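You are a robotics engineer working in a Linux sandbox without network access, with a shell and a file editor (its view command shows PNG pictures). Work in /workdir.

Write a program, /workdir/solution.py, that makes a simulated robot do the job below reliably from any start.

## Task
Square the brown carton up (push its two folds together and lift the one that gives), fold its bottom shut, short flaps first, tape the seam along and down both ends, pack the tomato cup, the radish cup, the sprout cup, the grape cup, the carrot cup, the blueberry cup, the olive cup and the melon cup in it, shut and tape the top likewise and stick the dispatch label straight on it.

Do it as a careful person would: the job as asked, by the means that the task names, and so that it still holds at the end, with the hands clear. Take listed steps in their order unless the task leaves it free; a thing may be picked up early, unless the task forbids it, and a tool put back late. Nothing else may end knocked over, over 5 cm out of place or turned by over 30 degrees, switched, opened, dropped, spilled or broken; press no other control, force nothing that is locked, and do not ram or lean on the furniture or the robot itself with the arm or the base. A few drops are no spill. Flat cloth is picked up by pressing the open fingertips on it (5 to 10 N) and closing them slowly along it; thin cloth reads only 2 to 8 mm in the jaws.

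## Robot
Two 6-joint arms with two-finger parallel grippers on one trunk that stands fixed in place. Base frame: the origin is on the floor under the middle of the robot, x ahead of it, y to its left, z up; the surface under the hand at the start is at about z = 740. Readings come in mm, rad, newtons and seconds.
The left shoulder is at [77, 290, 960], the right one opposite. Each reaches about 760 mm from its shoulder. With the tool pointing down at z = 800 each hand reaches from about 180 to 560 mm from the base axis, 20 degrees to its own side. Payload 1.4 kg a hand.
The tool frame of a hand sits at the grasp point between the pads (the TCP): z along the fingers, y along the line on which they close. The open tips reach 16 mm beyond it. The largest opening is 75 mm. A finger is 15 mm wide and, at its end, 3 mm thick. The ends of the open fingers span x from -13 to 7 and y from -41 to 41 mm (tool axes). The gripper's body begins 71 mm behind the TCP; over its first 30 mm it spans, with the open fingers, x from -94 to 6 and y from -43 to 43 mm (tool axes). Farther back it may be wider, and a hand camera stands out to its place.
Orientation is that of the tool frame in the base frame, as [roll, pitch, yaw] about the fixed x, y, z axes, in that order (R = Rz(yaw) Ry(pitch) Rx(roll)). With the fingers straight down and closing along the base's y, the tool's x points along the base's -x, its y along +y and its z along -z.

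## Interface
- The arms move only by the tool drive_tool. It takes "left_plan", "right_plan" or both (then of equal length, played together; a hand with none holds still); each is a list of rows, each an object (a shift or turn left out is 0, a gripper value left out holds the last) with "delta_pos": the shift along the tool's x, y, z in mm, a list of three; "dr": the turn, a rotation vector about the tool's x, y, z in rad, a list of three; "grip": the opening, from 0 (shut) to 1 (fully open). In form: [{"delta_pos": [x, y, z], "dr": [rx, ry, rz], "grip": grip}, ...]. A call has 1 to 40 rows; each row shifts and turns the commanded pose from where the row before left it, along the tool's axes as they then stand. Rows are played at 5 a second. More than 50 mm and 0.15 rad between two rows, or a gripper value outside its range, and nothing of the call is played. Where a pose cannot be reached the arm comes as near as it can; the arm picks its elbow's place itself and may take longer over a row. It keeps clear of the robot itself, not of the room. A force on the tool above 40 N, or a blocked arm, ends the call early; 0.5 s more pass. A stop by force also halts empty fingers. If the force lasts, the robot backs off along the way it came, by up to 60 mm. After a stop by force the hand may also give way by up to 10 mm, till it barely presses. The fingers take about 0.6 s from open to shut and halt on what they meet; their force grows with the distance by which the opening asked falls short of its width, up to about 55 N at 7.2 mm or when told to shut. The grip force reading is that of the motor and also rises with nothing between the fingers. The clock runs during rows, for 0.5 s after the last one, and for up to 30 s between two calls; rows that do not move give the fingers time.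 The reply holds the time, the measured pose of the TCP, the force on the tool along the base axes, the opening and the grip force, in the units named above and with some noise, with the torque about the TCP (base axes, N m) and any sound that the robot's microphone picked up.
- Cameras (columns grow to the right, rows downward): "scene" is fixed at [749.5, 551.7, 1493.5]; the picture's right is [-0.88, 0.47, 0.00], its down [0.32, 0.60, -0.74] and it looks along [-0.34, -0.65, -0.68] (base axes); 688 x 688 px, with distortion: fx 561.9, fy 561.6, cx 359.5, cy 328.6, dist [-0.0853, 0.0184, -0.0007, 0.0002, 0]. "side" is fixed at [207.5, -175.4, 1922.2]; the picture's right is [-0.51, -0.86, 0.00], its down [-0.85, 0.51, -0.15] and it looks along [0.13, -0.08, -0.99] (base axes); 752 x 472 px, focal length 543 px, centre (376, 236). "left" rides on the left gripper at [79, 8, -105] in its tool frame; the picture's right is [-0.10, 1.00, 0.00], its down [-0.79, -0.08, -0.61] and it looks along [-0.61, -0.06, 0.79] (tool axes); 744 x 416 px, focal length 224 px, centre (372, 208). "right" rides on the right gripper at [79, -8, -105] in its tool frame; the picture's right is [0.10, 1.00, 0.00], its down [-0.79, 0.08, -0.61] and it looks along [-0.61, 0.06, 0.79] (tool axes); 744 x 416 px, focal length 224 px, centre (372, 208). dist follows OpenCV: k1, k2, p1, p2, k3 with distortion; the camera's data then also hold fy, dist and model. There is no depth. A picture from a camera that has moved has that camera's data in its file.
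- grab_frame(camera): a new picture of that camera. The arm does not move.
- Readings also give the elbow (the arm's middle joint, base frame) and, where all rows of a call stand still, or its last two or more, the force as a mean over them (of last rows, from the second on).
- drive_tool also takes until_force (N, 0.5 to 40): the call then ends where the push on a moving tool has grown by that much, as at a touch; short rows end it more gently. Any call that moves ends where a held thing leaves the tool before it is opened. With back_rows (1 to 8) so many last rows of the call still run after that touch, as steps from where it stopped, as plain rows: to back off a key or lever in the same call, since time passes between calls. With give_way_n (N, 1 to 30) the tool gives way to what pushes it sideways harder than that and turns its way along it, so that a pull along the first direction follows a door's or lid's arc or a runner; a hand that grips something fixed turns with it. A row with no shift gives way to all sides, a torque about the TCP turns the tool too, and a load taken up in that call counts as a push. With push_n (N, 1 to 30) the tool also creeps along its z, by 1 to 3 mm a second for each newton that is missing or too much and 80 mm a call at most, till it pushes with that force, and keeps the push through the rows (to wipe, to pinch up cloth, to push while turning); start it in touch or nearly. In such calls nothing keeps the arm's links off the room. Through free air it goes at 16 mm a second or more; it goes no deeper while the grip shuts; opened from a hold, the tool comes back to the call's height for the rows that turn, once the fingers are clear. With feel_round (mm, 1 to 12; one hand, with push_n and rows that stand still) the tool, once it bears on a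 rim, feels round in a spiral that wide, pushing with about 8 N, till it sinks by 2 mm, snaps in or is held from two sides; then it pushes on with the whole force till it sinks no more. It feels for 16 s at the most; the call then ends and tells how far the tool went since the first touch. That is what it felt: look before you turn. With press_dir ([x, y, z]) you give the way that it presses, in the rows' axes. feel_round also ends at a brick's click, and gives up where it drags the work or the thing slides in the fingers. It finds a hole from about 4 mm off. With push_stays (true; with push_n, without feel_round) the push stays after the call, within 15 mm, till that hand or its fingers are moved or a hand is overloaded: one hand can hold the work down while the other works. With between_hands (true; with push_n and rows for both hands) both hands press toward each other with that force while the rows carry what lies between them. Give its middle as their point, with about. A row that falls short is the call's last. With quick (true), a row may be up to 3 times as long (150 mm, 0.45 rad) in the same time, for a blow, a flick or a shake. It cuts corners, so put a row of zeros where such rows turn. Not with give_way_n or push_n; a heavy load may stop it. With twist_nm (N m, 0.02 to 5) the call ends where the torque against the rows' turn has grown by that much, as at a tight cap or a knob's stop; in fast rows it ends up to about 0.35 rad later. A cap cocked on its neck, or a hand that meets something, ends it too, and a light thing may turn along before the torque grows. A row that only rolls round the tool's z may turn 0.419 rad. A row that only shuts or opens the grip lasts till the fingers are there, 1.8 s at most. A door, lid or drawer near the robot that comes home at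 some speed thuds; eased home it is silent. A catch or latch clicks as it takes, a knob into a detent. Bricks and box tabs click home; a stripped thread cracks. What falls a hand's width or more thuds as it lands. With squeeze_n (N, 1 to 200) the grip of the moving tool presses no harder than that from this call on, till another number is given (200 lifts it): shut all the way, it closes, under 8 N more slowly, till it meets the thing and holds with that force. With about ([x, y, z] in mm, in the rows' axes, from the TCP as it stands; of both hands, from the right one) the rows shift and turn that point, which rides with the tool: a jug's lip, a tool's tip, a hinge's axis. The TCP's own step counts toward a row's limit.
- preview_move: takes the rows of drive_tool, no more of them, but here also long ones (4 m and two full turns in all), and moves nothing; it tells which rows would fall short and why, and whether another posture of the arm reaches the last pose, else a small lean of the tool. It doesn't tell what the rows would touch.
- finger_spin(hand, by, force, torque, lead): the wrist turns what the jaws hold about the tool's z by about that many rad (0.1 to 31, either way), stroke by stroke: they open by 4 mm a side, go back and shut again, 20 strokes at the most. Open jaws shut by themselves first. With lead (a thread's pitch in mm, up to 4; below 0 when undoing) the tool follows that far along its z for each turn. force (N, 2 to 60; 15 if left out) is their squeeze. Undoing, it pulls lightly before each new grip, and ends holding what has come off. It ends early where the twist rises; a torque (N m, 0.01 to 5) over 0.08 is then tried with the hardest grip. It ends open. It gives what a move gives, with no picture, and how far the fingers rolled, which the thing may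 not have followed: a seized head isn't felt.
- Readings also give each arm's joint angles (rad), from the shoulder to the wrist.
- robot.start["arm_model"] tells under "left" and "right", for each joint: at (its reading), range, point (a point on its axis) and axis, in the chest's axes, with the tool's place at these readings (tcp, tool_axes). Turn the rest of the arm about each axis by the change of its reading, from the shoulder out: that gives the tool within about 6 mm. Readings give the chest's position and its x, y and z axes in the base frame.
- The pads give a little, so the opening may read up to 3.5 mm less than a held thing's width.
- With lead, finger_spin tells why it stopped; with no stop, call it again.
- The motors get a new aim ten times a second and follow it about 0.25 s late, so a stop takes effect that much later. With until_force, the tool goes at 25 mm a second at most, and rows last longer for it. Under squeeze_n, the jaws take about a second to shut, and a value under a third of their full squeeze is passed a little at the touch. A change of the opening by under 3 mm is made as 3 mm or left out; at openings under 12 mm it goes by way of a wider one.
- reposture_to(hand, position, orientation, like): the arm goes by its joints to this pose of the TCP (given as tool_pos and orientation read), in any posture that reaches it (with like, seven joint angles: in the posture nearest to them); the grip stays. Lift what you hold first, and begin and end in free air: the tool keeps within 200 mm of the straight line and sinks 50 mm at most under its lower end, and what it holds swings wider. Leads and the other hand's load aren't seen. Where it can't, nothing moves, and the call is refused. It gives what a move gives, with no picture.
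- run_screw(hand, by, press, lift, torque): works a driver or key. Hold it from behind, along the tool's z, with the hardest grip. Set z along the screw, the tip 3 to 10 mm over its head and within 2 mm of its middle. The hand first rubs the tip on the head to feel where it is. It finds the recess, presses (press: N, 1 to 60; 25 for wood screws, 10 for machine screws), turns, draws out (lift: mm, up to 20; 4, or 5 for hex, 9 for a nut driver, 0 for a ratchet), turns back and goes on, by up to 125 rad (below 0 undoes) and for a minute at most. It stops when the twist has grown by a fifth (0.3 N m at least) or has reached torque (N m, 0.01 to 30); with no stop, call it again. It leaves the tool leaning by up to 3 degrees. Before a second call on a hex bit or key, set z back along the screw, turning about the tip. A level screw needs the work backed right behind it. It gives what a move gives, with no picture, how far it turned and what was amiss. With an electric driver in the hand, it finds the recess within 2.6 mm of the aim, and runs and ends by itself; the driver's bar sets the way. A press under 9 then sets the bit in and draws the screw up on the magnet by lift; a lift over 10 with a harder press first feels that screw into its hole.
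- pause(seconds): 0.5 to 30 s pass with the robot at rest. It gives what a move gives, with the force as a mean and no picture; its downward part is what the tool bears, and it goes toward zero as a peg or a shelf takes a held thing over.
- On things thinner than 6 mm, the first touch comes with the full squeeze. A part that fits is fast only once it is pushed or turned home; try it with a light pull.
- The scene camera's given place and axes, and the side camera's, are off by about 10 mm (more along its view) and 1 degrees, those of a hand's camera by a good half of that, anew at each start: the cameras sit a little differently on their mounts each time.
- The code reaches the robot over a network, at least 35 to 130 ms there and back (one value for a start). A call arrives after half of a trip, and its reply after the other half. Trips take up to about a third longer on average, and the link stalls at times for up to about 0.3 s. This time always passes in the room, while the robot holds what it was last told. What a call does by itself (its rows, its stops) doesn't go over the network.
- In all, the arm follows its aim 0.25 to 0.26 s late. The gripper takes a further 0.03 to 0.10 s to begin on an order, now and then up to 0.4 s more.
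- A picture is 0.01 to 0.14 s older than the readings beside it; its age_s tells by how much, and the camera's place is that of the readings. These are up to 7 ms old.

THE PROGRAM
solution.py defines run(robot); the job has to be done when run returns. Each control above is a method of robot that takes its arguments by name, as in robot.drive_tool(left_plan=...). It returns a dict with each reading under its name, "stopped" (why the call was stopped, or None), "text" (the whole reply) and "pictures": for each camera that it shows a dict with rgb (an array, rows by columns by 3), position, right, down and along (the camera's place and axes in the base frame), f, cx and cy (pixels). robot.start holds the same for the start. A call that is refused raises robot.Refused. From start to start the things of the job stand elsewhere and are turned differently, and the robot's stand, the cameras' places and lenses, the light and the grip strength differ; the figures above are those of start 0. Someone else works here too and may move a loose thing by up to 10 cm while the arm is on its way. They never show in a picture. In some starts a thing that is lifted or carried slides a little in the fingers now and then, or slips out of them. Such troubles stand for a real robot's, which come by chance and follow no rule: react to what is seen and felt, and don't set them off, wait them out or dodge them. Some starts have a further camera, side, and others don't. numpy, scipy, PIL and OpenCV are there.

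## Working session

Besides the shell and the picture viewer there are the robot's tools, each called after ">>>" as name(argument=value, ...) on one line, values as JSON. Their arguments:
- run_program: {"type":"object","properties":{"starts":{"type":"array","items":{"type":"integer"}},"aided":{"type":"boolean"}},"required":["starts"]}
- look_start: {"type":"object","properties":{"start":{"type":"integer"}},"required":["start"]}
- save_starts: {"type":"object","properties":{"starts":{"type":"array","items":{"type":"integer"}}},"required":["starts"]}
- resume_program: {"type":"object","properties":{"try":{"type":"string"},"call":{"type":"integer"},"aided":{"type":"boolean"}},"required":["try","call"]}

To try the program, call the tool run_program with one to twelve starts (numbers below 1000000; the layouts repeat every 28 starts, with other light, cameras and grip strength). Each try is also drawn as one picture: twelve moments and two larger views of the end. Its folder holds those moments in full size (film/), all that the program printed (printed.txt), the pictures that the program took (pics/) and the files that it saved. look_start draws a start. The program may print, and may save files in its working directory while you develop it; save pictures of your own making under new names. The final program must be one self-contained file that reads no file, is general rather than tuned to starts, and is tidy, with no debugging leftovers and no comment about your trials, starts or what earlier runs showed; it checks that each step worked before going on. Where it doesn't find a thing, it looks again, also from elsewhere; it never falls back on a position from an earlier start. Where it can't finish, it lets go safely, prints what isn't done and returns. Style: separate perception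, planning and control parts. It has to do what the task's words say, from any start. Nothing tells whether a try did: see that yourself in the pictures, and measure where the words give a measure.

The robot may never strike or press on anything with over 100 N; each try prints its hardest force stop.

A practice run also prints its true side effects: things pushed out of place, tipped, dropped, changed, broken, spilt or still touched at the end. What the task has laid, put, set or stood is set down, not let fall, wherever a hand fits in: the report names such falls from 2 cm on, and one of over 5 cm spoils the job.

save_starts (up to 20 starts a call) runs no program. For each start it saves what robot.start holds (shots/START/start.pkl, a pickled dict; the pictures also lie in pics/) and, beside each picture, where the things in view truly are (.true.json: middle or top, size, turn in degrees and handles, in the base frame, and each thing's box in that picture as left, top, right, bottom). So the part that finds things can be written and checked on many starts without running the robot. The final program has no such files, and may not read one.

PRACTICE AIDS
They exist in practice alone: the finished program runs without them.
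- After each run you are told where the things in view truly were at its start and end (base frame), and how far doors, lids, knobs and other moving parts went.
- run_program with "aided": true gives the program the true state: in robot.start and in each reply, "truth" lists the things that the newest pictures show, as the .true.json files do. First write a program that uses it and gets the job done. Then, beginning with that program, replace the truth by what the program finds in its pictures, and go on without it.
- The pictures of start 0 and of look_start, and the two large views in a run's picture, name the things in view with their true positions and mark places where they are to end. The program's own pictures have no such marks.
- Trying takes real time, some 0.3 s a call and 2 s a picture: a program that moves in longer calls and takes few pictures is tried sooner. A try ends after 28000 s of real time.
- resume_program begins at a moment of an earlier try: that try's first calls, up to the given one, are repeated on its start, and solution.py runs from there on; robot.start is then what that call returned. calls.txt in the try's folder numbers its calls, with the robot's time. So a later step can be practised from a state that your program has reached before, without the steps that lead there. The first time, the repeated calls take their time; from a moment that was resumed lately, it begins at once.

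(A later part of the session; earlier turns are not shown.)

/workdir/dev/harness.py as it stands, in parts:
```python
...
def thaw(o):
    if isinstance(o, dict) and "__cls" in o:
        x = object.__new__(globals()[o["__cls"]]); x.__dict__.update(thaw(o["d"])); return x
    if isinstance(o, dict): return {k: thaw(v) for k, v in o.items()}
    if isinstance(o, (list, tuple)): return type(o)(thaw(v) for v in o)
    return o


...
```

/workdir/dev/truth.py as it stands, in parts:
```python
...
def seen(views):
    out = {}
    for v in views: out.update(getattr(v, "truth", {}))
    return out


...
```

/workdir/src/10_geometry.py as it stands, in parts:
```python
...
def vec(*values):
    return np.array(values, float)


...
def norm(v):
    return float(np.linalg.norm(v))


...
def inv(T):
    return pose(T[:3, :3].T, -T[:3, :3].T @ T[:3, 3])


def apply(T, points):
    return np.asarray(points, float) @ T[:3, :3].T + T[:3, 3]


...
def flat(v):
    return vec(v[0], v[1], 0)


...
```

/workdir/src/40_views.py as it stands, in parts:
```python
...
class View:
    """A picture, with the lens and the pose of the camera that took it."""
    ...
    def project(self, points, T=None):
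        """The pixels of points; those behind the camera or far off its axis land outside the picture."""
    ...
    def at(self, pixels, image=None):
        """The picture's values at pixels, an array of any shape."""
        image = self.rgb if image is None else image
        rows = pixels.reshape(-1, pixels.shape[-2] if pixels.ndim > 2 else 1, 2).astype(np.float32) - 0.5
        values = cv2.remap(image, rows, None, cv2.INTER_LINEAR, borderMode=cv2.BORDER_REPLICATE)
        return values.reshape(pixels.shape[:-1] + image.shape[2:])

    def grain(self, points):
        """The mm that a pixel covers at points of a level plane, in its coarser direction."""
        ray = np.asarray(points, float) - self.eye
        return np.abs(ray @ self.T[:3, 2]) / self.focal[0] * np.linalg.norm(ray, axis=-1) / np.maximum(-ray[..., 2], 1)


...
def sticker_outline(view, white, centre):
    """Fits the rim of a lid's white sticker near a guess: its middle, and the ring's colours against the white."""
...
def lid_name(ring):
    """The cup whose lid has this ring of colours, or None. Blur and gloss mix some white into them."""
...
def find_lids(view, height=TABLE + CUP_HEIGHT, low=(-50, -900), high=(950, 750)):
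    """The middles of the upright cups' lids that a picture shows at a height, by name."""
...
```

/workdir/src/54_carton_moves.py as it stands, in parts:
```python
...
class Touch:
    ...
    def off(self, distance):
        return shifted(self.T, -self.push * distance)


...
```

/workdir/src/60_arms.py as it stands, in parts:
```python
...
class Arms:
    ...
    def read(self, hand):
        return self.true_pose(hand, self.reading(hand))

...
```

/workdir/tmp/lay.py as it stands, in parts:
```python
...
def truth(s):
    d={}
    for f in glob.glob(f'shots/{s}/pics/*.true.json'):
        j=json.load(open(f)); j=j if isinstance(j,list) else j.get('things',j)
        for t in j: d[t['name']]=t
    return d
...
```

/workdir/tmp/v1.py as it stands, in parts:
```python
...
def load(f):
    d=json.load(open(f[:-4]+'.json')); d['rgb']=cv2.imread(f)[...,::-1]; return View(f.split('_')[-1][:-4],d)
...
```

```bash
cd /workdir; cat src/40_views.py src/42_calibration.py; cat dev/harness.py tmp/off.py
```

```text
# ===================================================== perception: pictures

class View:
    """A picture, with the lens and the pose of the camera that took it."""

    def __init__(self, camera, picture):
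        self.camera = camera
        self.rgb = np.asarray(picture["rgb"], np.float32)
        self.rgb *= 200 / max(float(np.percentile(self.rgb[::4, ::4], 98)), 5.0)
        self.focal = vec(picture["f"], picture.get("fy", picture["f"]))
        self.centre = vec(picture["cx"], picture["cy"])
        self.dist = np.array(picture.get("dist", np.zeros(5)), float)
        self.T = self.given = pose(axes_zx(picture["along"], picture["right"]), picture["position"])
        self.joints = self.torques = self.mount = None
        self.robot = np.zeros((0, 4))

    @property
    def eye(self):
        return self.T[:3, 3]

    def project(self, points, T=None):
        """The pixels of points; those behind the camera or far off its axis land outside the picture."""
        T = self.T if T is None else T
        local = (np.asarray(points, float) - T[:3, 3]) @ T[:3, :3]
        depth = np.maximum(local[..., 2], 1e-3)
        x, y = np.clip(local[..., 0] / depth, -3, 3), np.clip(local[..., 1] / depth, -3, 3)
        if self.dist.any():
            k1, k2, p1, p2, k3 = self.dist
            r = x * x + y * y
            s = 1 + r * (k1 + r * (k2 + r * k3))
            x, y = x * s + 2 * p1 * x * y + p2 * (r + 2 * x * x), y * s + p1 * (r + 2 * y * y) + 2 * p2 * x * y
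        return np.stack([x, y], -1) * self.focal + self.centre

    def on_plane(self, pixel, height):
        """Where the ray through a pixel meets a level plane."""
        K = np.array([[self.focal[0], 0, self.centre[0]], [0, self.focal[1], self.centre[1]], [0, 0, 1]])
        xy = cv2.undistortPoints(np.array(pixel, float).reshape(1, 1, 2), K, self.dist).ravel()
        ray = self.T[:3, :3] @ np.append(xy, 1)
        return self.eye + ray * (height - self.eye[2]) / ray[2]

    def inside(self, pixels, margin=2.0):
        size = vec(*self.rgb.shape[1::-1])
        return ((pixels > margin) & (pixels < size - margin)).all(-1)

    def at(self, pixels, image=None):
        """The picture's values at pixels, an array of any shape."""
        image = self.rgb if image is None else image
        rows = pixels.reshape(-1, pixels.shape[-2] if pixels.ndim > 2 else 1, 2).astype(np.float32) - 0.5
        values = cv2.remap(image, rows, None, cv2.INTER_LINEAR, borderMode=cv2.BORDER_REPLICATE)
        return values.reshape(pixels.shape[:-1] + image.shape[2:])

    def grain(self, points):
        """The mm that a pixel covers at points of a level plane, in its coarser direction."""
        ray = np.asarray(points, float) - self.eye
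        return np.abs(ray @ self.T[:3, 2]) / self.focal[0] * np.linalg.norm(ray, axis=-1) / np.maximum(-ray[..., 2], 1)


def plane_grid(low, high, step, height):
    x, y = np.meshgrid(np.arange(low[0], high[0], step), np.arange(low[1], high[1], step), indexing="ij")
    return np.stack([x, y, np.full_like(x, height)], -1).astype(float)


def disc(radius):
    return cv2.getStructuringElement(cv2.MORPH_ELLIPSE, (2 * radius + 1, 2 * radius + 1))


def peaks(score, least, radius, count):
    """The places of the highest local maxima of a map."""
    found = np.argwhere((score >= cv2.dilate(score, disc(radius))) & (score > least))
    return sorted(map(tuple, found), key=lambda at: -score[at])[:count]


# ------------------------------------------------------------------ the lids

STICKER_RADIUS = 19.4
LID_COLOURS = {"tomato": (0.66, 0.22, 0.18), "radish": (0.84, 0.44, 0.58), "sprout": (0.27, 0.51, 0.25),
               "grape": (0.36, 0.23, 0.43), "carrot": (0.84, 0.49, 0.22), "blueberry": (0.23, 0.34, 0.59),
               "olive": (0.19, 0.18, 0.17), "melon": (0.87, 0.73, 0.27)}


def sticker_outline(view, white, centre):
    """Fits the rim of a lid's white sticker near a guess: its middle, and the ring's colours against the white."""
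    angles = np.linspace(0, 2 * math.pi, 36, endpoint=False)
    rays, radii = np.column_stack([np.cos(angles), np.sin(angles), 0 * angles]), np.arange(0, 31, 0.5)
    waves = np.column_stack([np.ones(36), rays[:, :2], np.cos(2 * angles), np.sin(2 * angles)])
    rim, weights = np.full(36, STICKER_RADIUS), np.ones(36)
    for _ in range(3):
        pixels = view.project(centre + rays[:, None] * (radii[None, :, None] * rim[:, None, None] / STICKER_RADIUS))
        if not view.inside(pixels[:, :52], 0.5).all():
            return None
        profile = view.at(pixels, white)
        paper = np.percentile(profile[:, 10:36], 80)
        dark = 42 + profile[:, 42:54].argmin(1)
        level = (paper + np.median(profile[np.arange(36), dark])) / 2
        bright = (profile > level) & (np.arange(len(radii)) < dark[:, None])
        last = np.where(bright, np.arange(len(radii)), 0).max(1)
        a, b = profile[np.arange(36), last], profile[np.arange(36), last + 1]
        found = (last + np.clip((a - level) / np.maximum(a - b, 1e-3), 0, 1)) * 0.5 * rim / STICKER_RADIUS
        for _ in range(5):
            shape = np.linalg.lstsq(waves * weights[:, None], found * weights, rcond=None)[0]
            misses = found - waves @ shape
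            weights = 1 / np.sqrt(1 + (misses / 0.5) ** 2)
        centre, rim = centre + vec(shape[1], shape[2], 0), shape[0] + waves[:, 3:] @ shape[3:]
        if not 15 < shape[0] < 26 or norm(shape[3:]) > 2.6:
            return None
    if np.percentile(np.abs(misses), 85) > 0.35 + 0.22 * view.grain(centre):
        return None
    colours = view.at(view.project(centre + rays[:, None] * (rim[:, None] * vec(0.3, 0.5, 0.65, 0.8, 1.2))[..., None]))
    paper = colours[:, :4].reshape(-1, 3)
    paper = paper[paper.min(1) >= np.percentile(paper.min(1), 60)].mean(0)
    if paper.min() < 0.7 * paper.max():
        return None
    return centre, colours[:, 4] / paper, shape[0]


def lid_name(ring):
    """The cup whose lid has this ring of colours, or None. Blur and gloss mix some white into them."""
    colour = np.median(ring, axis=0)
    if np.percentile(np.linalg.norm(ring - colour, axis=1), 80) > 0.2:
        return None
    misses = {name: min(norm(colour - (np.array(c) * (1 - haze) + haze)) + 0.1 * haze for haze in (-0.1, 0, 0.1, 0.2, 0.3))
              for name, c in LID_COLOURS.items()}
    name = min(misses, key=misses.get)
    return name if misses[name] < 0.17 else None


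def find_lids(view, height=TABLE + CUP_HEIGHT, low=(-50, -900), high=(950, 750)):
    """The middles of the upright cups' lids that a picture shows at a height, by name."""
    grid, white = plane_grid(low, high, 2.0, height), view.rgb.min(2)
    pixels = view.project(grid)
    plain = view.at(pixels, white)
    unlettered = cv2.morphologyEx(plain, cv2.MORPH_CLOSE, disc(3))
    steps = []
    for way in map(heading, range(0, 360, 30)):
        inner, outer = (np.roll(image, np.round(-way[:2] * cells).astype(int), (0, 1))
                        for image, cells in ((unlettered, 6.5), (plain, 12)))
        steps.append((np.minimum(inner, unlettered) - outer) / (unlettered + 15))
    score = np.min(steps, axis=0) * (view.inside(pixels) & (view.grain(grid) < 5.0))
    lids = {}
    for at in peaks(cv2.blur(score.astype(np.float32), (3, 3)), 0.1, 10, 24):
        outline = sticker_outline(view, white, grid[at])
        name = outline and lid_name(outline[1])
        if name and name not in lids:
            lids[name] = outline[0]
    return lids


# -------------------------------------------------- the arms' and cameras' errors

class Calibration:
    """Finds the errors of both arms and of all cameras from the same lids, seen in many postures."""

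    ARM_USUAL = vec(0, 0.2, 0, 0, 0, 0, 0, -0.8, 0, 0, 0, 0, 0, 0, 0, 0, 0, 0, 0)
    ARM_SPREAD = vec(1.3, 0.5, 0.4, 3.5, 3.5, 3.5, 0.25, 0.5, 1.0, 1.0, 1.0, 0.1, 0.3, 0.45, 0.45, 0.45, 3, 3, 6)
    CAMERA_SPREAD = vec(0.9, 0.9, 0.9, 8, 8, 14)

    def __init__(self, nominal):
        self.nominal, self.kin = nominal, dict(nominal)
        self.errors = {hand: self.ARM_USUAL.copy() for hand in HANDS}
        self.views, self.sightings, self.lids = [], [], {}

    def camera_pose(self, view, errors=None, kin=None):
        errors = (errors or self.errors).get(view.camera, np.zeros(6))
        fault = pose(rot(np.radians(errors[-6:-3])), errors[-3:])
        if view.camera not in HANDS:
            return view.given @ fault
        arm = (kin or self.kin)[view.camera]
        return arm.forward(view.joints + arm.flex * view.torques) @ view.mount @ fault

    def add(self, view):
        self.errors.setdefault(view.camera, np.zeros(6))
        self.views.append(view)
        self.sightings.append(self.sight(view))

    def sight(self, view):
        lids = find_lids(view)
        for name, place in lids.items():
            self.lids.setdefault(name, place)
        return {name: view.project(place) for name, place in lids.items()}

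    def misses(self, errors, lids, only=None):
        """The pixels by which the sightings (of one camera, or of all) miss the lids."""
        kin = {hand: self.nominal[hand].corrected(errors[hand]) for hand in HANDS if only in (None, hand)}
        return [view.project([lids[name] for name in seen], self.camera_pose(view, errors, kin)) - list(seen.values())
                if seen and only in (None, view.camera) else np.zeros((len(seen), 2))
                for view, seen in zip(self.views, self.sightings)]

    def solve(self):
        """Gauss-Newton steps, ever less tolerant of sightings that do not fit. Gives the usual miss in pixels."""
        cameras, names = list(self.errors), list(self.lids)
        spread = np.concatenate([self.ARM_SPREAD if c in HANDS else self.CAMERA_SPREAD for c in cameras]
                                + [np.full(2 * len(names), 300.0)])
        usual = np.concatenate([self.ARM_USUAL if c in HANDS else np.zeros(6) for c in cameras]
                               + [self.lids[name][:2] for name in names])
        x = np.concatenate([self.errors[c] for c in cameras] + [self.lids[name][:2] for name in names])
        owners = [c for c in cameras for _ in self.errors[c]] + [None] * (2 * len(names))

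        def unpack(x):
            *parts, rest = np.split(x, np.cumsum([len(self.errors[c]) for c in cameras]))
            return dict(zip(cameras, parts)), {n: np.append(p, TABLE + CUP_HEIGHT) for n, p in zip(names, rest.reshape(-1, 2))}

        def residuals(x, only=None):
            return np.vstack(self.misses(*unpack(x), only)).ravel()

        for tolerance in (40, 15, 6, 2.5, 1.2, 1.0, 1.0):
            plain = {only: residuals(x, only) for only in set(owners)}
            J = np.column_stack([(residuals(x + 0.01 * e, only) - plain[only]) / 0.01
                                 for e, only in zip(np.eye(len(x)), owners)])
            sizes = np.linalg.norm(plain[None].reshape(-1, 2), axis=1)
            weights = np.repeat(1 / (1 + (sizes / tolerance) ** 2), 2) / max(0.35, tolerance / 4) ** 2
            x = x - np.linalg.solve(J.T * weights @ J + np.diag(spread ** -2),
                                    J.T @ (weights * plain[None]) + (x - usual) / spread ** 2)
        self.errors, self.lids = unpack(x)
        self.kin = {hand: self.nominal[hand].corrected(self.errors[hand]) for hand in HANDS}
        for view in self.views:
            view.T = self.camera_pose(view)
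        return float(np.median(np.linalg.norm(residuals(x).reshape(-1, 2), axis=1)))

    def refine(self):
        """Finds the lids anew with the cameras' better poses, and solves again."""
        self.solve()
        self.sightings = [self.sight(view) for view in self.views]
        return self.solve()

    def support(self, hand):
        """How many sightings of this hand's camera fit the solution."""
        return sum(int((np.linalg.norm(miss, axis=1) < 1.5).sum())
                   for view, miss in zip(self.views, self.misses(self.errors, self.lids)) if view.camera == hand)


# ------------------------------------------------------------- dev harness
import sys, pickle, os, glob, time, traceback
np.set_printoptions(precision=1, suppress=True, linewidth=220)


class Spy:
    """Dev wrapper round the robot: logs calls, keeps the newest truth."""
    def __init__(self, robot):
        self.r = robot; self.Refused = robot.Refused; self.calls = 0; self.start = dict(robot.start); self.t = robot.start["t"]
        self.truth = {}; self.note(robot.start); self.dry = type(robot).__name__ == 'Fake'; self.arms = None; self.log = open("trace.txt", "w")
    def note(self, r):
        self.fresh = {t["name"]: t for t in r.get("truth", []) or []}
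        self.truth.update(self.fresh); self.t = r.get("t", self.t)
    def grab_frame(self, camera):
        r = self.r.grab_frame(camera=camera); self.calls += 1; self.note(r)
        c = self.fresh.get("brown carton")
        print("%3d %5.1f look %s" % (self.calls, self.t, camera), " ".join("%s=%d" % ("".join(w[0] for w in n.split()[2:]), t["now"]) for n, t in self.fresh.items() if "now" in t), (c["centre"], c["yaw"], c["tilt"]) if c else "", file=self.log, flush=True)
        return r
    def pause(self, **k):
        self.calls += 1; r = self.r.pause(**k); self.note(r); return r
    def drive_tool(self, **k):
        r = self.r.drive_tool(**k); self.calls += 1; self.t = r["t"]
        f = sys._getframe(1)
        while f.f_code.co_name in ("play", "move", "both", "grip", "settle", "travel") and f.f_back: f = f.f_back
        s = "%3d %5.1f %-16s" % (self.calls, r["t"], "%s:%d" % (f.f_code.co_name[:14], f.f_lineno))
        keep = self.arms.state; self.arms.state = r
        for h in HANDS:
            if h + "_plan" in k:
                T = self.arms.read(h); A = self.arms.aim[h]
                s += " %s%s e%s a%.0f F%s o%.1f" % (h[0].upper(), np.round(T[:3, 3]).astype(int), np.round(T[:3, 3] - A[:3, 3]).astype(int), math.degrees(gap(T, A)[1]), np.round(r[h + "_ft_force"]).astype(int), r[h + "_opening"])
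        self.arms.state = keep
        extra = [l for l in r["text"].split("\n") if l.strip() and not l.startswith(("t:", "left_", "right_", "stops so", "stopped in", "chest", "left joints", "right joints", "truth", "hardest"))]
        s += " " + (r["stopped"] or "")[:80] + " | ".join(extra)[:130]
        print(s, file=self.log, flush=True)
        if r["stopped"] or [l for l in extra if not l.startswith("heard: rip")]: print(s)
        return r


def signature(state):
    return tuple(np.round(list(state["left_tool_pos"]) + list(state["right_tool_pos"]), 0)), state["t"]


def checkpoint(job, name):
    """Saves all that is needed to go on from the newest call."""
    arms = job.arms; spy = arms.robot; cal = arms.calibration
    keep = cal.views, cal.sightings; cal.views, cal.sightings = [], []
    state = arms.state; arms.robot = None; arms.state = {k: v for k, v in state.items() if k != "pictures"}
    pickle.dump(dict(job=pickle_free({k: v for k, v in job.__dict__.items() if k in ("world", "arms") or type(v).__name__ not in globals() or type(v).__name__ in ("Carton", "Touch")}), calls=spy.calls, t=spy.t, sig=signature(state), name=name, cams=list(spy.start["pictures"]), truth=spy.truth), open("ck_%d_%s.pkl" % (spy.calls, name), "wb"))
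    arms.robot, arms.state = spy, state; cal.views, cal.sightings = keep
    print("== %s done: call %d, t %.0f" % (name, spy.calls, spy.t))


def pickle_free(o):
    """Objects of this file's classes as plain data."""
    if type(o).__name__ in globals() and hasattr(o, "__dict__") and not isinstance(o, type):
        return {"__cls": type(o).__name__, "d": pickle_free(o.__dict__)}
    if isinstance(o, dict): return {k: pickle_free(v) for k, v in o.items()}
    if isinstance(o, (list, tuple)): return type(o)(pickle_free(v) for v in o)
    return o


def thaw(o):
    if isinstance(o, dict) and "__cls" in o:
        x = object.__new__(globals()[o["__cls"]]); x.__dict__.update(thaw(o["d"])); return x
    if isinstance(o, dict): return {k: thaw(v) for k, v in o.items()}
    if isinstance(o, (list, tuple)): return type(o)(thaw(v) for v in o)
    return o


def ck_robot():
    class R: start = pickle.load(open("/workdir/shots/0/start.pkl", "rb"))
    return R


def revive(ck, spy):
    saved = thaw(ck["job"]); job = Job(ck_robot()); arms = job.arms
    job.world.__dict__.update(saved.pop("world").__dict__); arms.__dict__.update({k: v for k, v in saved.pop("arms").__dict__.items() if k != "world"}); job.__dict__.update(saved)
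    arms.load = {h: l if isinstance(l, Load) else NO_LOAD for h, l in arms.load.items()}
    arms.nominal = arms.calibration.nominal; arms.robot = spy; spy.calls = ck["calls"]; spy.truth = {**ck["truth"], **spy.truth}
    spy.start["pictures"] = dict.fromkeys(ck["cams"])
    return job


def begin(robot):
    """A new job, or the one saved at the moment that is resumed. Also gives the name of the last step done."""
    spy = Spy(robot); last = None
    if spy.dry and robot.ck: job, last = revive(robot.ck, spy), robot.ck["name"]
    elif robot.start["t"] < 0.01: job = Job(spy)
    else:
        cks = [pickle.load(open(f, "rb")) for f in sorted(glob.glob("/workdir/runs/*/ck_*.pkl"))[::-1]]
        ck = min(cks, key=lambda c: abs(c["t"] - robot.start["t"]) + norm(np.subtract(c["sig"][0], signature(robot.start)[0])))
        job, last = revive(ck, spy), ck["name"]
    spy.arms = job.arms
    return spy, job, last


def true_cups(spy):
    return {n[:-4]: vec(*t["centre"]) - Z * 30 for n, t in spy.truth.items() if n.endswith(" cup")}
import sys,pickle,glob,os,numpy as np
sys.path.insert(0,'/workdir/tmp')
src=''.join(open(f).read() for f in sorted(glob.glob('/workdir/src/*.py')))+open('/workdir/dev/harness.py').read()+open('/workdir/dev/truth.py').read()
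exec(compile(src,'src','exec'),globals())
from lay import truth
def load_ck(run,call=None):
    fs=sorted(glob.glob(f'/workdir/runs/{str(run).zfill(3)}*/ck_{call or "*"}_*.pkl')); ck=pickle.load(open(fs[0],'rb')); return revive(ck,type('S',(),dict(truth={},start={}))()),ck
def load_views(run,name='views.pkl'):
    return [thaw(v) for v in pickle.load(open(glob.glob(f'/workdir/runs/{str(run).zfill(3)}*/{name}')[0],'rb'))]
```

```bash
cd /workdir; cat src/50_paths.py; grep -n "def \|class " src/20_kinematics.py; ls runs/083_start11 runs/083_start11/film | head -60; cat mont.py
```

```text
# ============================================== planning: ways and viewpoints

class PathPlanner:
    """Free moves of one arm in joint space: straight if that is clear, else by two random trees."""

    WEIGHTS = vec(1.0, 1.0, 0.8, 0.55, 0.5, 0.4)

    def __init__(self, kin, room, tool_balls, seed=0):
        self.kin, self.room, self.tool_balls = kin, room, tool_balls
        self.random = np.random.default_rng(seed)
        self.low, self.high = kin.low + 0.1, kin.high - 0.1
        self.low[4], self.high[4], self.high[2] = kin.low[4] + 0.2, kin.high[4] - 0.2, kin.high[2] - 0.35
        self.ends, self.margin = [], 0.0

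    def clearance(self, q):
        return self.room.clearance(arm_balls(self.kin, q, self.tool_balls))

    def distance(self, a, b):
        return np.sqrt((((a - b) * self.WEIGHTS) ** 2).sum(-1))

    def free(self, q):
        """Near the ends the path may be as tight as they are; elsewhere it keeps the margin."""
        need = min([self.margin] + [c - 1 + 60 * self.distance(q, end) for end, c in self.ends])
        return self.clearance(q) >= need

    def open_between(self, a, b):
        count = max(1, math.ceil(self.distance(a, b) / 0.035))
        order = sorted(range(1, count + 1), key=lambda k: -(k & -k))
        return all(self.free(a + (b - a) * k / count) for k in order)

    def plan(self, start, goal):
        self.ends = [(start, self.clearance(start)), (goal, self.clearance(goal))]
        for self.margin, rounds in ((35, 250), (20, 500), (8, 1500)):
            path = [start, goal] if self.open_between(start, goal) else self.grow(start, goal, rounds)
            if path:
                return self.shorten(path)
        return None

    def sample(self, start, goal, spread):
        middle = start + (goal - start) * self.random.random()
        return np.clip(middle + self.random.normal(0, spread, 6) / np.sqrt(self.WEIGHTS), self.low, self.high)

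    def grow(self, start, goal, rounds):
        trees = [([start], [-1]), ([goal], [-1])]
        for k in range(rounds):
            mine, other = trees[k % 2], trees[1 - k % 2]
            target = self.sample(start, goal, self.random.choice([0.15, 0.3, 0.6]))
            if self.extend(mine, target, 2) is not None and self.extend(other, mine[0][-1], 30):
                halves = []
                for nodes, parents in trees:
                    chain, at = [], len(nodes) - 1
                    while at >= 0:
                        chain.append(nodes[at])
                        at = parents[at]
                    halves.append(chain)
                return halves[0][::-1] + halves[1][1:]
        return None

    def extend(self, tree, target, steps):
        """True if the tree has reached the target, False if it came nearer, None if it is stuck."""
        nodes, parents = tree
        at, result = int(np.argmin(self.distance(np.array(nodes), target))), None
        for _ in range(steps):
            far = self.distance(nodes[at], target)
            q = nodes[at] + (target - nodes[at]) * min(1.0, 0.16 / max(far, 1e-9))
            if not self.open_between(nodes[at], q):
                break
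            nodes.append(q)
            parents.append(at)
            at, result = len(nodes) - 1, far <= 0.16
            if result:
                break
        return result

    def shorten(self, path):
        for _ in range(40 if len(path) > 2 else 0):
            if len(path) < 3:
                break
            i, j = sorted(self.random.choice(len(path) - 1, 2, replace=False))
            a = path[i] + (path[i + 1] - path[i]) * self.random.random()
            b = path[j] + (path[j + 1] - path[j]) * self.random.random()
            if self.open_between(path[i], path[j + 1]):
                path = path[:i + 1] + path[j + 1:]
            elif self.open_between(a, b):
                path = path[:i + 1] + [a, b] + path[j + 1:]
        return path


def strain(kin, T, room, tool_balls, skip=None, want=25.0):
    """How awkward a tool pose is: 0 with room to spare, 1 at a joint's end or in touch, more beyond.
    The balls that `skip` picks may touch. Also gives the arm's balls."""
    q = kin.inverse(T)
    if q is None:
        return 6 + norm(T[:3, 3] - kin.base) / 200, None
    balls = arm_balls(kin, q, tool_balls)
    tested = balls if skip is None else np.delete(balls, skip, 0)
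    return max(0.0, 1 - kin.margin(q) / 0.35, 1 - room.clearance(tested) / want), balls


def camera_mount(hand):
    return pose(axes_zx([-0.61, -0.06 * SIDE[hand], 0.79], [-0.10 * SIDE[hand], 1, 0]), CAMERA_IN_TOOL[hand])


def in_sight(camera, points, balls):
    """Which points a hand's camera has well inside its picture, with none of the balls in between."""
    local = apply(inv(camera), points)
    u, v = (local[:, :2] / np.maximum(local[:, 2:], 20)).T
    apart = np.linalg.norm(balls[:, :3] - camera[:3, 3], axis=1) > 50
    return (np.abs(u) < 1.4) & (np.abs(v) < 0.78) & ~screened(camera[:3, 3], points, balls[apart] + vec(0, 0, 0, 4))


def plan_survey(kin, hand, room, tool_balls, lids, count, done, seed=0):
    """Postures, as unlike each other and those `done` as may be, from which the hand's camera sees the lids."""
    random, mount, least = np.random.default_rng(seed), camera_mount(hand), min(len(lids), 4)
    candidates = []
    for attempt in range(6000):
        middle = lids[random.integers(len(lids))] * 0.4 + lids.mean(0) * 0.6
        rise = random.uniform(35, 85)
        eye = middle + (heading(random.uniform(0, 360)) * cosd(rise) + Z * sind(rise)) * random.uniform(190, 520)
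        R = axes_zx(middle - eye, heading(random.uniform(0, 360))) @ turn(X, -random.uniform(10, 32)) \
            @ turn(Y, random.uniform(-35, 35))
        q = kin.inverse(pose(R, eye) @ inv(mount))
        if kin.margin(q) < 0.2 or q[2] > 2.45 or kin.weight_on(q)[1] < 2:
            continue
        balls = arm_balls(kin, q, tool_balls)
        rays = lids - eye
        sharp = (rays @ R[:, 2]) * np.linalg.norm(rays, axis=1) / np.maximum(-rays[:, 2], 1) < 720
        seen = int((in_sight(pose(R, eye), lids, balls) & sharp).sum())
        if seen >= least - attempt // 2500 and seen and room.clearance(balls) > 55:
            candidates.append((q, seen))
            if len(candidates) >= 25 * count:
                break
    chosen = []
    while candidates and len(chosen) < count:
        taken = np.array(done + chosen or [kin.q0])
        best = max(range(len(candidates)),
                   key=lambda k: np.linalg.norm(taken - candidates[k][0], axis=1).min() * math.sqrt(candidates[k][1]))
        chosen.append(candidates.pop(best)[0])
    return chosen


def plan_view(kin, hand, room, tool_balls, points, eye, near=None, seed=1):
    """A tool pose from which the hand's camera, about at `eye`, has the points in the free part of its picture."""
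    points, mount = np.atleast_2d(points), camera_mount(hand)
    span = norm(eye - points.mean(0))

    def cost(q):
        balls = arm_balls(kin, q, tool_balls)
        camera = kin.forward(q) @ mount
        local = apply(inv(camera), points)
        u, v = (local[:, :2] / np.maximum(local[:, 2:], 20)).T
        outside = max(0, np.abs(u).max() - 1.3) + max(0, v.max() + 0.1) + max(0, -0.8 - v.min())
        tight = max(0, 1 - kin.margin(q) / 0.25) + 2 * max(0, 1 - room.clearance(balls) / 45)
        away = 0 if near is None else 0.04 * norm(q - near)
        return 3 * outside + 2 * tight + norm(camera[:3, 3] - eye) / span + 0.1 * abs(u.mean()) + away

    seeds = [kin.q0] + ([] if near is None else [near])
    look = unit(points.mean(0) - eye)
    for roll in range(0, 360, 30):
        R = turn(look, roll) @ axes_zx(look, cross(look, vec(0.3, 0.5, 0.8))) @ turn(X, -25)
        q = kin.inverse(pose(R, eye) @ inv(mount))
        if q is not None:
            seeds.append(np.clip(q, kin.low + 0.2, kin.high - 0.2))
    q, _ = minimise(cost, seeds, [0.2] * 6, rounds=30, seed=seed)
    return kin.forward(q)
5:class Kinematics:
12:    def __init__(self, start, hand):
36:    def corrected(self, errors):
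48:    def chain(self, q):
57:    def forward(self, q):
60:    def weight_on(self, q):
71:    def inverse(self, T):
106:    def margin(self, q):
112:    def slack(self, T):
115:    def jacobian(self, q, point):
123:    def torques(self, q, force, point):
127:    def loaded(self, T, force, point):
runs/083_start11:
calls.txt
ck_309_turn_up.pkl
ck_334_turn_up.pkl
ck_355_turn_up.pkl
ck_376_turn_up.pkl
ck_431_turn_up.pkl
ck_468_turn_up.pkl
ck_490_turn_up.pkl
ck_510_turn_up.pkl
film
film.png
pics
printed.txt
rec_carton_301.pkl
rec_carton_314.pkl
rec_carton_334.pkl
rec_carton_355.pkl
rec_carton_376.pkl
rec_carton_431.pkl
rec_carton_468.pkl
rec_carton_490.pkl
rec_carton_510.pkl
solution.py
trace.txt

runs/083_start11/film:
00_559s.png
01_577s.png
02_614s.png
03_646s.png
04_681s.png
05_734s.png
06_773s.png
07_854s.png
08_866s.png
09_903s.png
10_988s.png
11_999s.png
import sys,glob,cv2,numpy as np,os
# mont.py run pattern [cols] [scale] [first:last]
run=sys.argv[1]
if run=='last': run=sorted(glob.glob('runs/*'),key=os.path.getmtime)[-1]
elif not os.path.isdir(run): run=glob.glob(f'runs/{int(run):03d}_*')[0]
pats=sys.argv[2].split(',')
fs=sorted(f for p in pats for f in glob.glob(f'{run}/pics/*{p}*.png') if not os.path.basename(f).startswith('000'))
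cols=int(sys.argv[3]) if len(sys.argv)>3 else 2
sc=float(sys.argv[4]) if len(sys.argv)>4 else 1
if len(sys.argv)>5 and sys.argv[5]!=':':
    a,b=sys.argv[5].split(':'); fs=fs[int(a) if a else None:int(b) if b else None]
crop=[int(v) for v in sys.argv[6].split(',')] if len(sys.argv)>6 else None
ims=[]
for f in fs:
    im=cv2.imread(f)
    if crop: im=im[crop[1]:crop[3],crop[0]:crop[2]]
    im=cv2.resize(im,None,fx=sc,fy=sc,interpolation=cv2.INTER_AREA if sc<1 else cv2.INTER_CUBIC)
    cv2.putText(im,os.path.basename(f)[:-4],(4,14),0,0.5,(0,255,255),1); ims.append(im)
H=max(i.shape[0] for i in ims);W=max(i.shape[1] for i in ims)
rows=(len(ims)+cols-1)//cols
out=np.zeros((rows*H,cols*W,3),np.uint8)
for k,i in enumerate(ims): out[k//cols*H:k//cols*H+i.shape[0],k%cols*W:k%cols*W+i.shape[1]]=i
cv2.imwrite('tmp/m.png',out); print(run,len(ims),out.shape)
```

View /workdir/runs/083_start11/film.png

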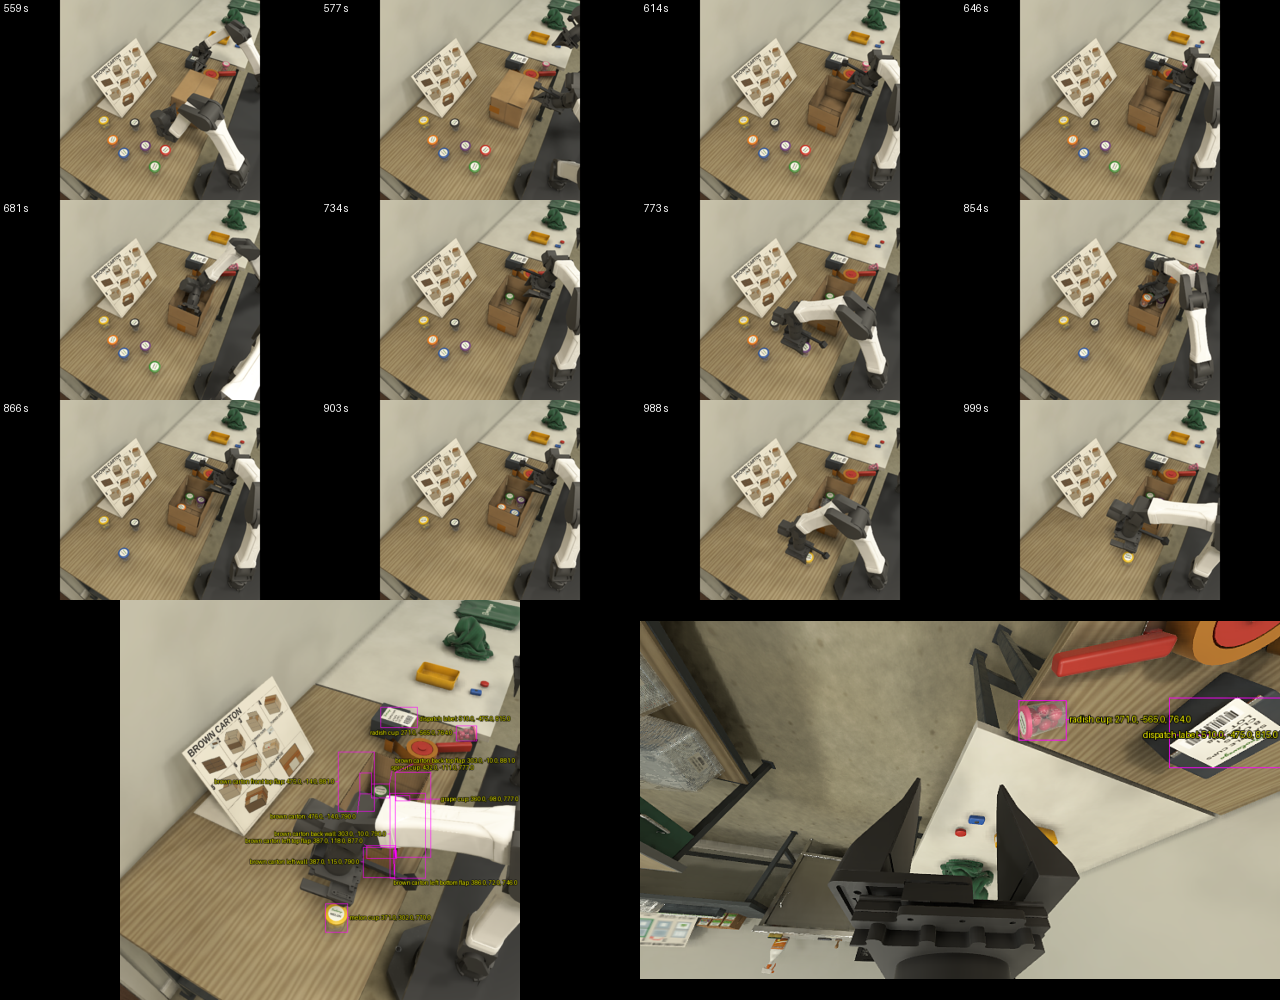

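```bash
cd /workdir; sed -n '/^33[4-9]\|^34[0-9]\|^35[0-5]/p' runs/083_start11/trace.txt | cut -c1-210; grep -n "cup" runs/083_start11/printed.txt | head -5; python3 - <<'E'
import json,glob
for f in sorted(glob.glob('/workdir/shots/11/pics/*scene*.true.json')):
    for t in json.load(open(f)) if isinstance(json.load(open(f)),list) else json.load(open(f)).get('things',[]):
        if 'cup' in t['name'] or 'label' in t['name'] or 'inside' in t['name']: print(t)
E
```

```text
334 645.9 look side btf=1 rtf=0 ftf=1 ltf=0 bw=87 ([478.0, -25.0, 790.0], -89.0, 90)
335 654.1 park:1426        L[130 563 983] e[ 0  3 -2] a1 F[1 3 1] o60.7 
336 655.9 hand_view:1488   R[ 280 -527  965] e[-3 -1 -1] a0 F[-3  3 -2] o0.0 
337 655.9 look right rtf=0 rw=92 ([478.0, -25.0, 790.0], -89.0, 90)
338 658.9 take_cup:1588    R[ 322 -526  860] e[ 0 -1 -1] a1 F[ 2 -2 -2] o75.1 
339 659.9 take_cup:1589    R[ 321 -526  830] e[-1 -1  0] a0 F[0 0 4] o75.1 
340 659.9 look right rw=92 rtf=0 ([478.0, -25.0, 790.0], -89.0, 90)
341 661.3 take_cup:1595    R[ 322 -527  791] e[ 0 -2 -1] a0 F[-2  0  3] o75.1 
342 664.5 take_cup:1596    R[ 321 -526  791] e[-1 -2 -1] a0 F[0 0 1] o53.3 
343 666.8 take_cup:1603    R[ 321 -526  872] e[-1 -2  0] a1 F[0 0 0] o36.2 stopped in row 4 (right hand): the held thing left the tool; the commanded pose 
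344 673.0 lower_into_car:1630 R[372  26 994] e[2 2 2] a1 F[ 0  0 -1] o0.4 
345 675.1 lower_into_car:1631 R[366  60 897] e[-2  2  5] a1 F[-5 -4  1] o0.4 
346 675.9 lower_into_car:1632 R[367  58 894] e[-2  2  5] a1 F[0 0 2] o0.4 
347 678.5 lower_into_car:1634 R[366  64 803] e[-2  1  5] a1 F[ 0 -1  3] o0.4 
348 679.3 let_go:1418      R[365  64 802] e[-2  1  3] a1 F[-3 -2  2] o0.4 
349 680.7 let_go:1419      R[366  63 801] e[-1  0  2] a0 F[-1 -2  1] o61.4 
350 684.3 lower_into_car:1638 R[370  24 992] e[ 0 -1  0] a0 F[4 3 0] o61.4 
351 690.4 park:1426        R[ 132 -562  984] e[ 2 -1 -1] a0 F[ 2 -3  1] o61.4 
352 698.0 hand_view:1488   L[ 326    5 1017] e[-6  2 -5] a1 F[ 0 -1  2] o60.7 
353 698.0 look left btf=1 ltf=0 ftf=1 rtf=0 bw=87 ([478.0, -25.0, 790.0], -89.0, 90)
354 698.0 look scene btf=1 ltf=0 ftf=1 rtf=0 bw=87 ([478.0, -25.0, 790.0], -89.0, 90)
355 698.0 look side btf=1 ltf=0 ftf=1 rtf=0 bw=87 ([478.0, -25.0, 790.0], -89.0, 90)
9:343 666.8 take_cup:1603    R[ 321 -526  872] e[-1 -2  0] a1 F[0 0 0] o36.2 stopped in row 4 (right hand): the held thing left the tool; the commanded pose 
57:    raise Trouble("there is no way to pack the %s cup" % name)
58:<run_path>.Trouble: there is no way to pack the melon cup
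{'name': 'tomato cup', 'centre': [408.0, 251.0, 770.0], 'size': [54.0, 54.0, 60.0], 'yaw': 72.0, 'tilt': 0, 'foot_top_z': [740.0, 800.0], 'box': [346, 483, 384, 515]}
{'name': 'brown carton inside', 'top': [393.0, 65.0, 828.0], 'size': [238.0, 158.0], 'yaw': -90.0}
{'name': 'radish cup', 'centre': [323.0, -532.0, 770.0], 'size': [54.0, 54.0, 60.0], 'yaw': 174.0, 'tilt': 0, 'foot_top_z': [740.0, 800.0], 'box': [555, 212, 585, 246]}
{'name': 'sprout cup', 'centre': [404.0, 373.0, 770.0], 'size': [54.0, 54.0, 60.0], 'yaw': 97.0, 'tilt': 0, 'foot_top_z': [740.0, 800.0], 'box': [305, 553, 328, 573]}
{'name': 'grape cup', 'centre': [504.0, 273.0, 770.0], 'size': [54.0, 54.0, 60.0], 'yaw': 157.0, 'tilt': 0, 'foot_top_z': [740.0, 800.0], 'box': [281, 467, 318, 515]}
{'name': 'carrot cup', 'centre': [660.0, 352.0, 770.0], 'size': [54.0, 54.0, 60.0], 'yaw': 110.0, 'tilt': 0, 'foot_top_z': [740.0, 800.0], 'box': [162, 464, 202, 512]}
{'name': 'blueberry cup', 'centre': [569.0, 384.0, 770.0], 'size': [54.0, 54.0, 60.0], 'yaw': 164.0, 'tilt': 0, 'foot_top_z': [740.0, 800.0], 'box': [199, 508, 239, 557]}
{'name': 'olive cup', 'centre': [620.0, 210.0, 770.0], 'size': [54.0, 54.0, 60.0], 'yaw': -94.0, 'tilt': 0, 'foot_top_z': [740.0, 800.0], 'box': [239, 407, 274, 453]}
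{'name': 'melon cup', 'centre': [778.0, 278.0, 770.0], 'size': [54.0, 54.0, 60.0], 'yaw': -145.0, 'tilt': 0, 'foot_top_z': [740.0, 800.0], 'box': [133, 399, 170, 444]}
{'name': 'dispatch label', 'centre': [510.0, -475.0, 815.0], 'size': [76.0, 114.0, 0.0], 'yaw': -90.0, 'tilt': 0, 'foot_top_z': [814.0, 816.0], 'box': [448, 184, 490, 207]}
```

```bash
cd /workdir; cat > tmp/q1.py <<'E'
exec(open('/workdir/tmp/off.py').read())
for f in sorted(glob.glob('/workdir/runs/083*/rec_carton_*.pkl'))[2:]:
    r=thaw(pickle.load(open(f,'rb'))); t=seen(r['views']); c=r['truth']
    print(f[-7:-4], c.T[:3,3].round(), ' '.join('%s%s t%d'%(n[:4],apply(inv(c.T),k['centre']).round().astype(int),k['tilt']) for n,k in t.items() if n.endswith(' cup') and abs(apply(inv(c.T),k['centre'])[0])<130))
E
python3 tmp/q1.py; grep -n "pack " runs/083_start11/printed.txt | cut -c1-100; grep "lower_into_car:1634" runs/083_start11/trace.txt | cut -c1-120; python3 mont.py 83 left 3 0.55 >/dev/null; ls runs/083_start11/pics | tr '\n' ' ' | sed 's/[0-9]*_[a-z]*.json //g;s/[0-9]*_[a-z]*.true.json//g' | cut -c1-900
```

```text
334 [391. -23. 790.] toma[-97  46 -13] t0
355 [391. -23. 790.] toma[-97  46 -13] t0
376 [391. -23. 790.] toma[-97  46 -13] t0 spro[ 81  39 -13] t0
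431 [391. -23. 790.] toma[-97  46 -13] t0 spro[ 81  39 -13] t0 grap[ 85 -31 -13] t0
468 [391. -23. 790.] toma[-97  46 -13] t0 spro[ 81  39 -13] t0 grap[ 85 -31 -13] t0 carr[-21  51 -14] t6
490 [391. -23. 790.] toma[-97  46 -13] t0 spro[ 81  39 -13] t0 grap[ 85 -31 -13] t0 carr[-21  51 -14] t6 blue[-26 -33 -14] t6
510 [389. -12. 790.] toma[-96  45 -13] t0 spro[100  41 -13] t0 grap[ 85 -31 -13] t0 carr[-26  40 -11] t52 blue[-26 -33 -14] t6 oliv[33 45 11] t52
4:  pack tomato 0.44 [-27, -64.28270998150046]
8:  pack radish 0.53 [52, -65.86693232867793]
13:  pack sprout 0.28 [42, 12.014681366395623]
17:  pack grape 1.04 [32, 0.0434458978869467]
18:  pack grape 1.04 [32, -0.17325873473656894]
19:  pack grape 1.04 [32, 0.03597608387145944]
23:  pack carrot 9.0 []
24:  pack carrot 0.26 [0, 0.13324970288481067]
28:  pack blueberry 0.6 [10, 9.320322766576687]
32:  pack olive 0.66 [30, -9.284612299939134]
36:  pack melon 9.0 []
37:  pack melon 1.35 [30, -0.23672983717425536]
38:  pack melon 1.35 [30, 0.031990534060089004]
39:  pack melon 1.35 [30, 0.031990534060089004]
40:  pack melon 1.35 [30, 0.031990534060089004]
41:  pack melon 1.35 [30, 0.031990534060089004]
57:    raise Trouble("there is no way to pack the %s cup" % name)
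58:<run_path>.Trouble: there is no way to pack the melon cup
327 637.8 lower_into_car:1634 L[429  67 801] e[-1  0  2] a1 F[-2  1  2] o51.7 
347 678.5 lower_into_car:1634 R[366  64 803] e[-2  1  5] a1 F[ 0 -1  3] o0.4 
369 724.3 lower_into_car:1634 L[ 427 -105  801] e[-8  0 -3] a1 F[-3  3  2] o51.8 
424 801.3 lower_into_car:1634 L[ 362 -103  800] e[-8  1 -2] a1 F[1 1 2] o51.8 
461 858.1 lower_into_car:1634 L[427  -2 802] e[-7  0  0] a0 F[-3  3  0] o52.0 
483 893.8 lower_into_car:1634 L[362  -4 802] e[-7  1 -1] a0 F[ 1 -2  1] o51.7 
503 927.1 lower_into_car:1634 L[437 -60 809] e[  0 -11   8] a4 F[-5  2  5] o52.0 
344_left.png 346_right.png 347_scene.png 348_side.png 360_left.png 361_scene.png 362_side.png 364_left.png 368_left.png 380_left.png 381_scene.png 382_side.png 385_right.png 388_right.png 402_left.png 403_scene.png 404_side.png 406_left.png 410_left.png 423_left.png 424_scene.png 425_side.png 427_left.png 429_left.png 434_left.png 444_left.png 446_left.png 451_left.png 462_left.png 466_left.png 479_left.png 480_scene.png 481_side.png 483_left.png 485_left.png 489_left.png 499_left.png 503_left.png 517_left.png 518_scene.png 519_side.png 521_left.png 526_left.png 539_left.png 540_scene.png 541_side.png 543_left.png 547_left.png 559_left.png 560_scene.png 561_side.png 564_left.png 566_left.png 570_left.png 580_left.png 582_left.png 587_left.png 598_left.png 600_left.png 602_left.png 604_left.png 
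```

```bash
cd /workdir; python3 mont.py 83 539_left,559_left 2 0.9
```

```text
runs/083_start11 2 (374, 1340, 3)
```

View /workdir/tmp/m.png

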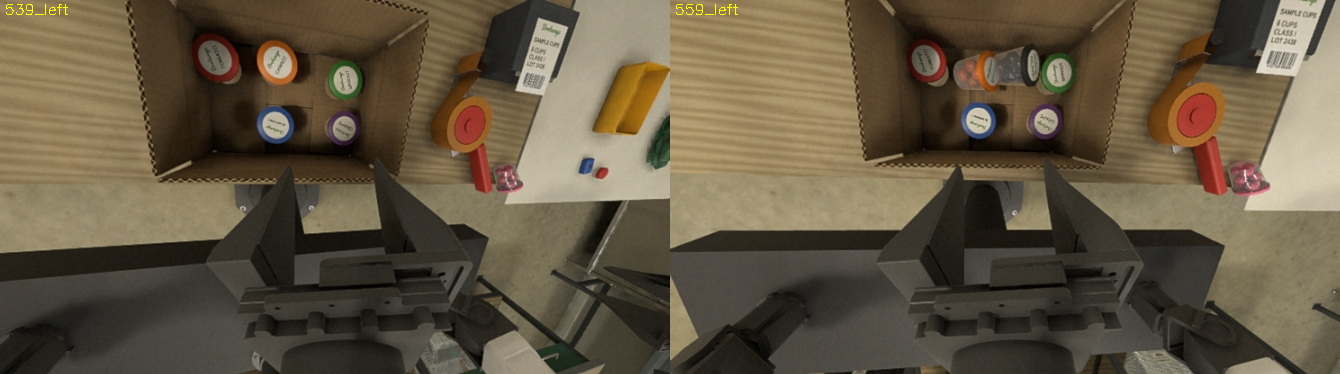

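```bash
cd /workdir; cat > tmp/q2.py <<'E'
exec(open('/workdir/tmp/off.py').read())
r=thaw(pickle.load(open(glob.glob('/workdir/runs/083*/rec_carton_490.pkl')[0],'rb'))); v=r['views'][0]; v.rgb=v.rgb.astype(np.float32); t=seen(r['views'])
print(v.eye, {n:p.round() for n,p in find_lids(v,807).items()})
white=v.rgb.min(2)
for n,k in t.items():
    if n.endswith(' cup') and k['centre'][2]>772:
        p=vec(*k['centre'])+Z*30; o=sticker_outline(v,white,p)
        print(n,p,v.grain(p).round(1), o and (o[0].round(1),np.median(o[1],0).round(2).tolist(),round(o[2],1),lid_name(o[1])), v.at(v.project(p[None]+X*12)).round())
E
python3 tmp/q2.py
```

```text
[ 365.9   -9.5 1137.1] {'sprout': array([ 432., -109.,  807.]), 'blueberry': array([359.,  -5., 807.])}
tomato cup [436.  74. 807.] 1.2 (array([437.3,  69.2, 807. ]), [0.6100000143051147, 0.15000000596046448, 0.10999999940395355], np.float64(19.4), None) [[105. 100.  86.]]
sprout cup [ 431. -104.  807.] 1.5 (array([ 432.1, -109.2,  807. ]), [0.25999999046325684, 0.5099999904632568, 0.23000000417232513], np.float64(19.5), 'sprout') [[192. 182. 158.]]
grape cup [ 361. -108.  807.] 1.5 (array([ 361.3, -112.6,  807. ]), [0.4099999964237213, 0.23999999463558197, 0.47999998927116394], np.float64(19.7), None) [[182. 173. 148.]]
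carrot cup [442.  -1. 806.] 1.3 (array([442.6,  -8.7, 806. ]), [0.8999999761581421, 0.5, 0.18000000715255737], np.float64(19.3), None) [[193. 183. 161.]]
blueberry cup [358.   3. 806.] 1.4 (array([358.8,  -4.8, 806. ]), [0.25999999046325684, 0.3700000047683716, 0.6899999976158142], np.float64(19.8), 'blueberry') [[202. 194. 170.]]
```

```bash
cd /workdir; cat >> tmp/q2.py <<'E'
for n in ('carrot','grape'):
    p=vec(*t[n+' cup']['centre'])+Z*30; o=sticker_outline(v,white,p); print((o[1].mean(1)*100).round().astype(int))
px=v.project(vec(*t['carrot cup']['centre'])+Z*30).astype(int)
cv2.imwrite('tmp/m.png',cv2.resize(np.clip(v.rgb[20:180,200:420,::-1],0,255).astype(np.uint8),None,fx=4,fy=4,interpolation=cv2.INTER_CUBIC))
E
python3 tmp/q2.py | tail -2
```

```text
[34 34 35 37 41 43 47 48 53 58 63 69 71 72 68 64 62 58 57 58 56 58 59 59 59 55 52 48 46 45 41 41 37 38 37 35]
[43 44 43 44 42 47 51 52 57 63 65 64 56 48 45 39 35 32 25 25 22 21 20 19 23 24 28 29 29 30 29 33 35 37 39 41]
```

```bash
cd /workdir; cat > tmp/lidtest.py <<'E'
exec(open('/workdir/tmp/off.py').read())
import json
good=bad=0
for s in range(0,28):
    st=pickle.load(open(f'/workdir/shots/{s}/start.pkl','rb')); t=truth(s)
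    for cam,p in st['pictures'].items():
        for n,q in find_lids(View(cam,p)).items():
            k=t.get(n+' cup')
            if k is None: continue
            if norm(flat(q-k['centre']))<50: good+=1
            else: bad+=1; print(s,cam,n,q.round(),k['centre'])
print(good,bad)
E
python3 tmp/lidtest.py | tail -5
python3 - <<'E'
import re
s=open('/workdir/src/40_views.py').read()
s=s.replace('''    if np.percentile(np.linalg.norm(ring - colour, axis=1), 80) > 0.2:
''','''    shade = np.clip(ring @ colour / (colour @ colour), 0.65, 1.45)
    if np.percentile(np.linalg.norm(ring - np.outer(shade, colour), axis=1), 80) > 0.15:
''')
open('/workdir/src/40_views.py','w').write(s)
E
python3 tmp/lidtest.py | tail -5; python3 tmp/q2.py | head -1
```

```text
24 side tomato [447. 296. 800.] [353.0, 432.0, 770.0]
26 right carrot [434. 153. 800.] [501.0, 181.0, 770.0]
27 right tomato [488. 304. 800.] [512.0, 360.0, 770.0]
27 right grape [385. 362. 800.] [400.0, 428.0, 770.0]
484 32
26 left melon [ 439. -120.  800.] [507.0, -96.0, 770.0]
27 right carrot [549. 380. 800.] [585.0, 452.0, 770.0]
27 right tomato [488. 304. 800.] [512.0, 360.0, 770.0]
27 right grape [385. 362. 800.] [400.0, 428.0, 770.0]
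486 34
[ 365.9   -9.5 1137.1] {'tomato': array([437.,  69., 807.]), 'sprout': array([ 432., -109.,  807.]), 'carrot': array([442.,  -9., 807.]), 'blueberry': array([359.,  -5., 807.]), 'grape': array([ 361., -113.,  807.])}
```

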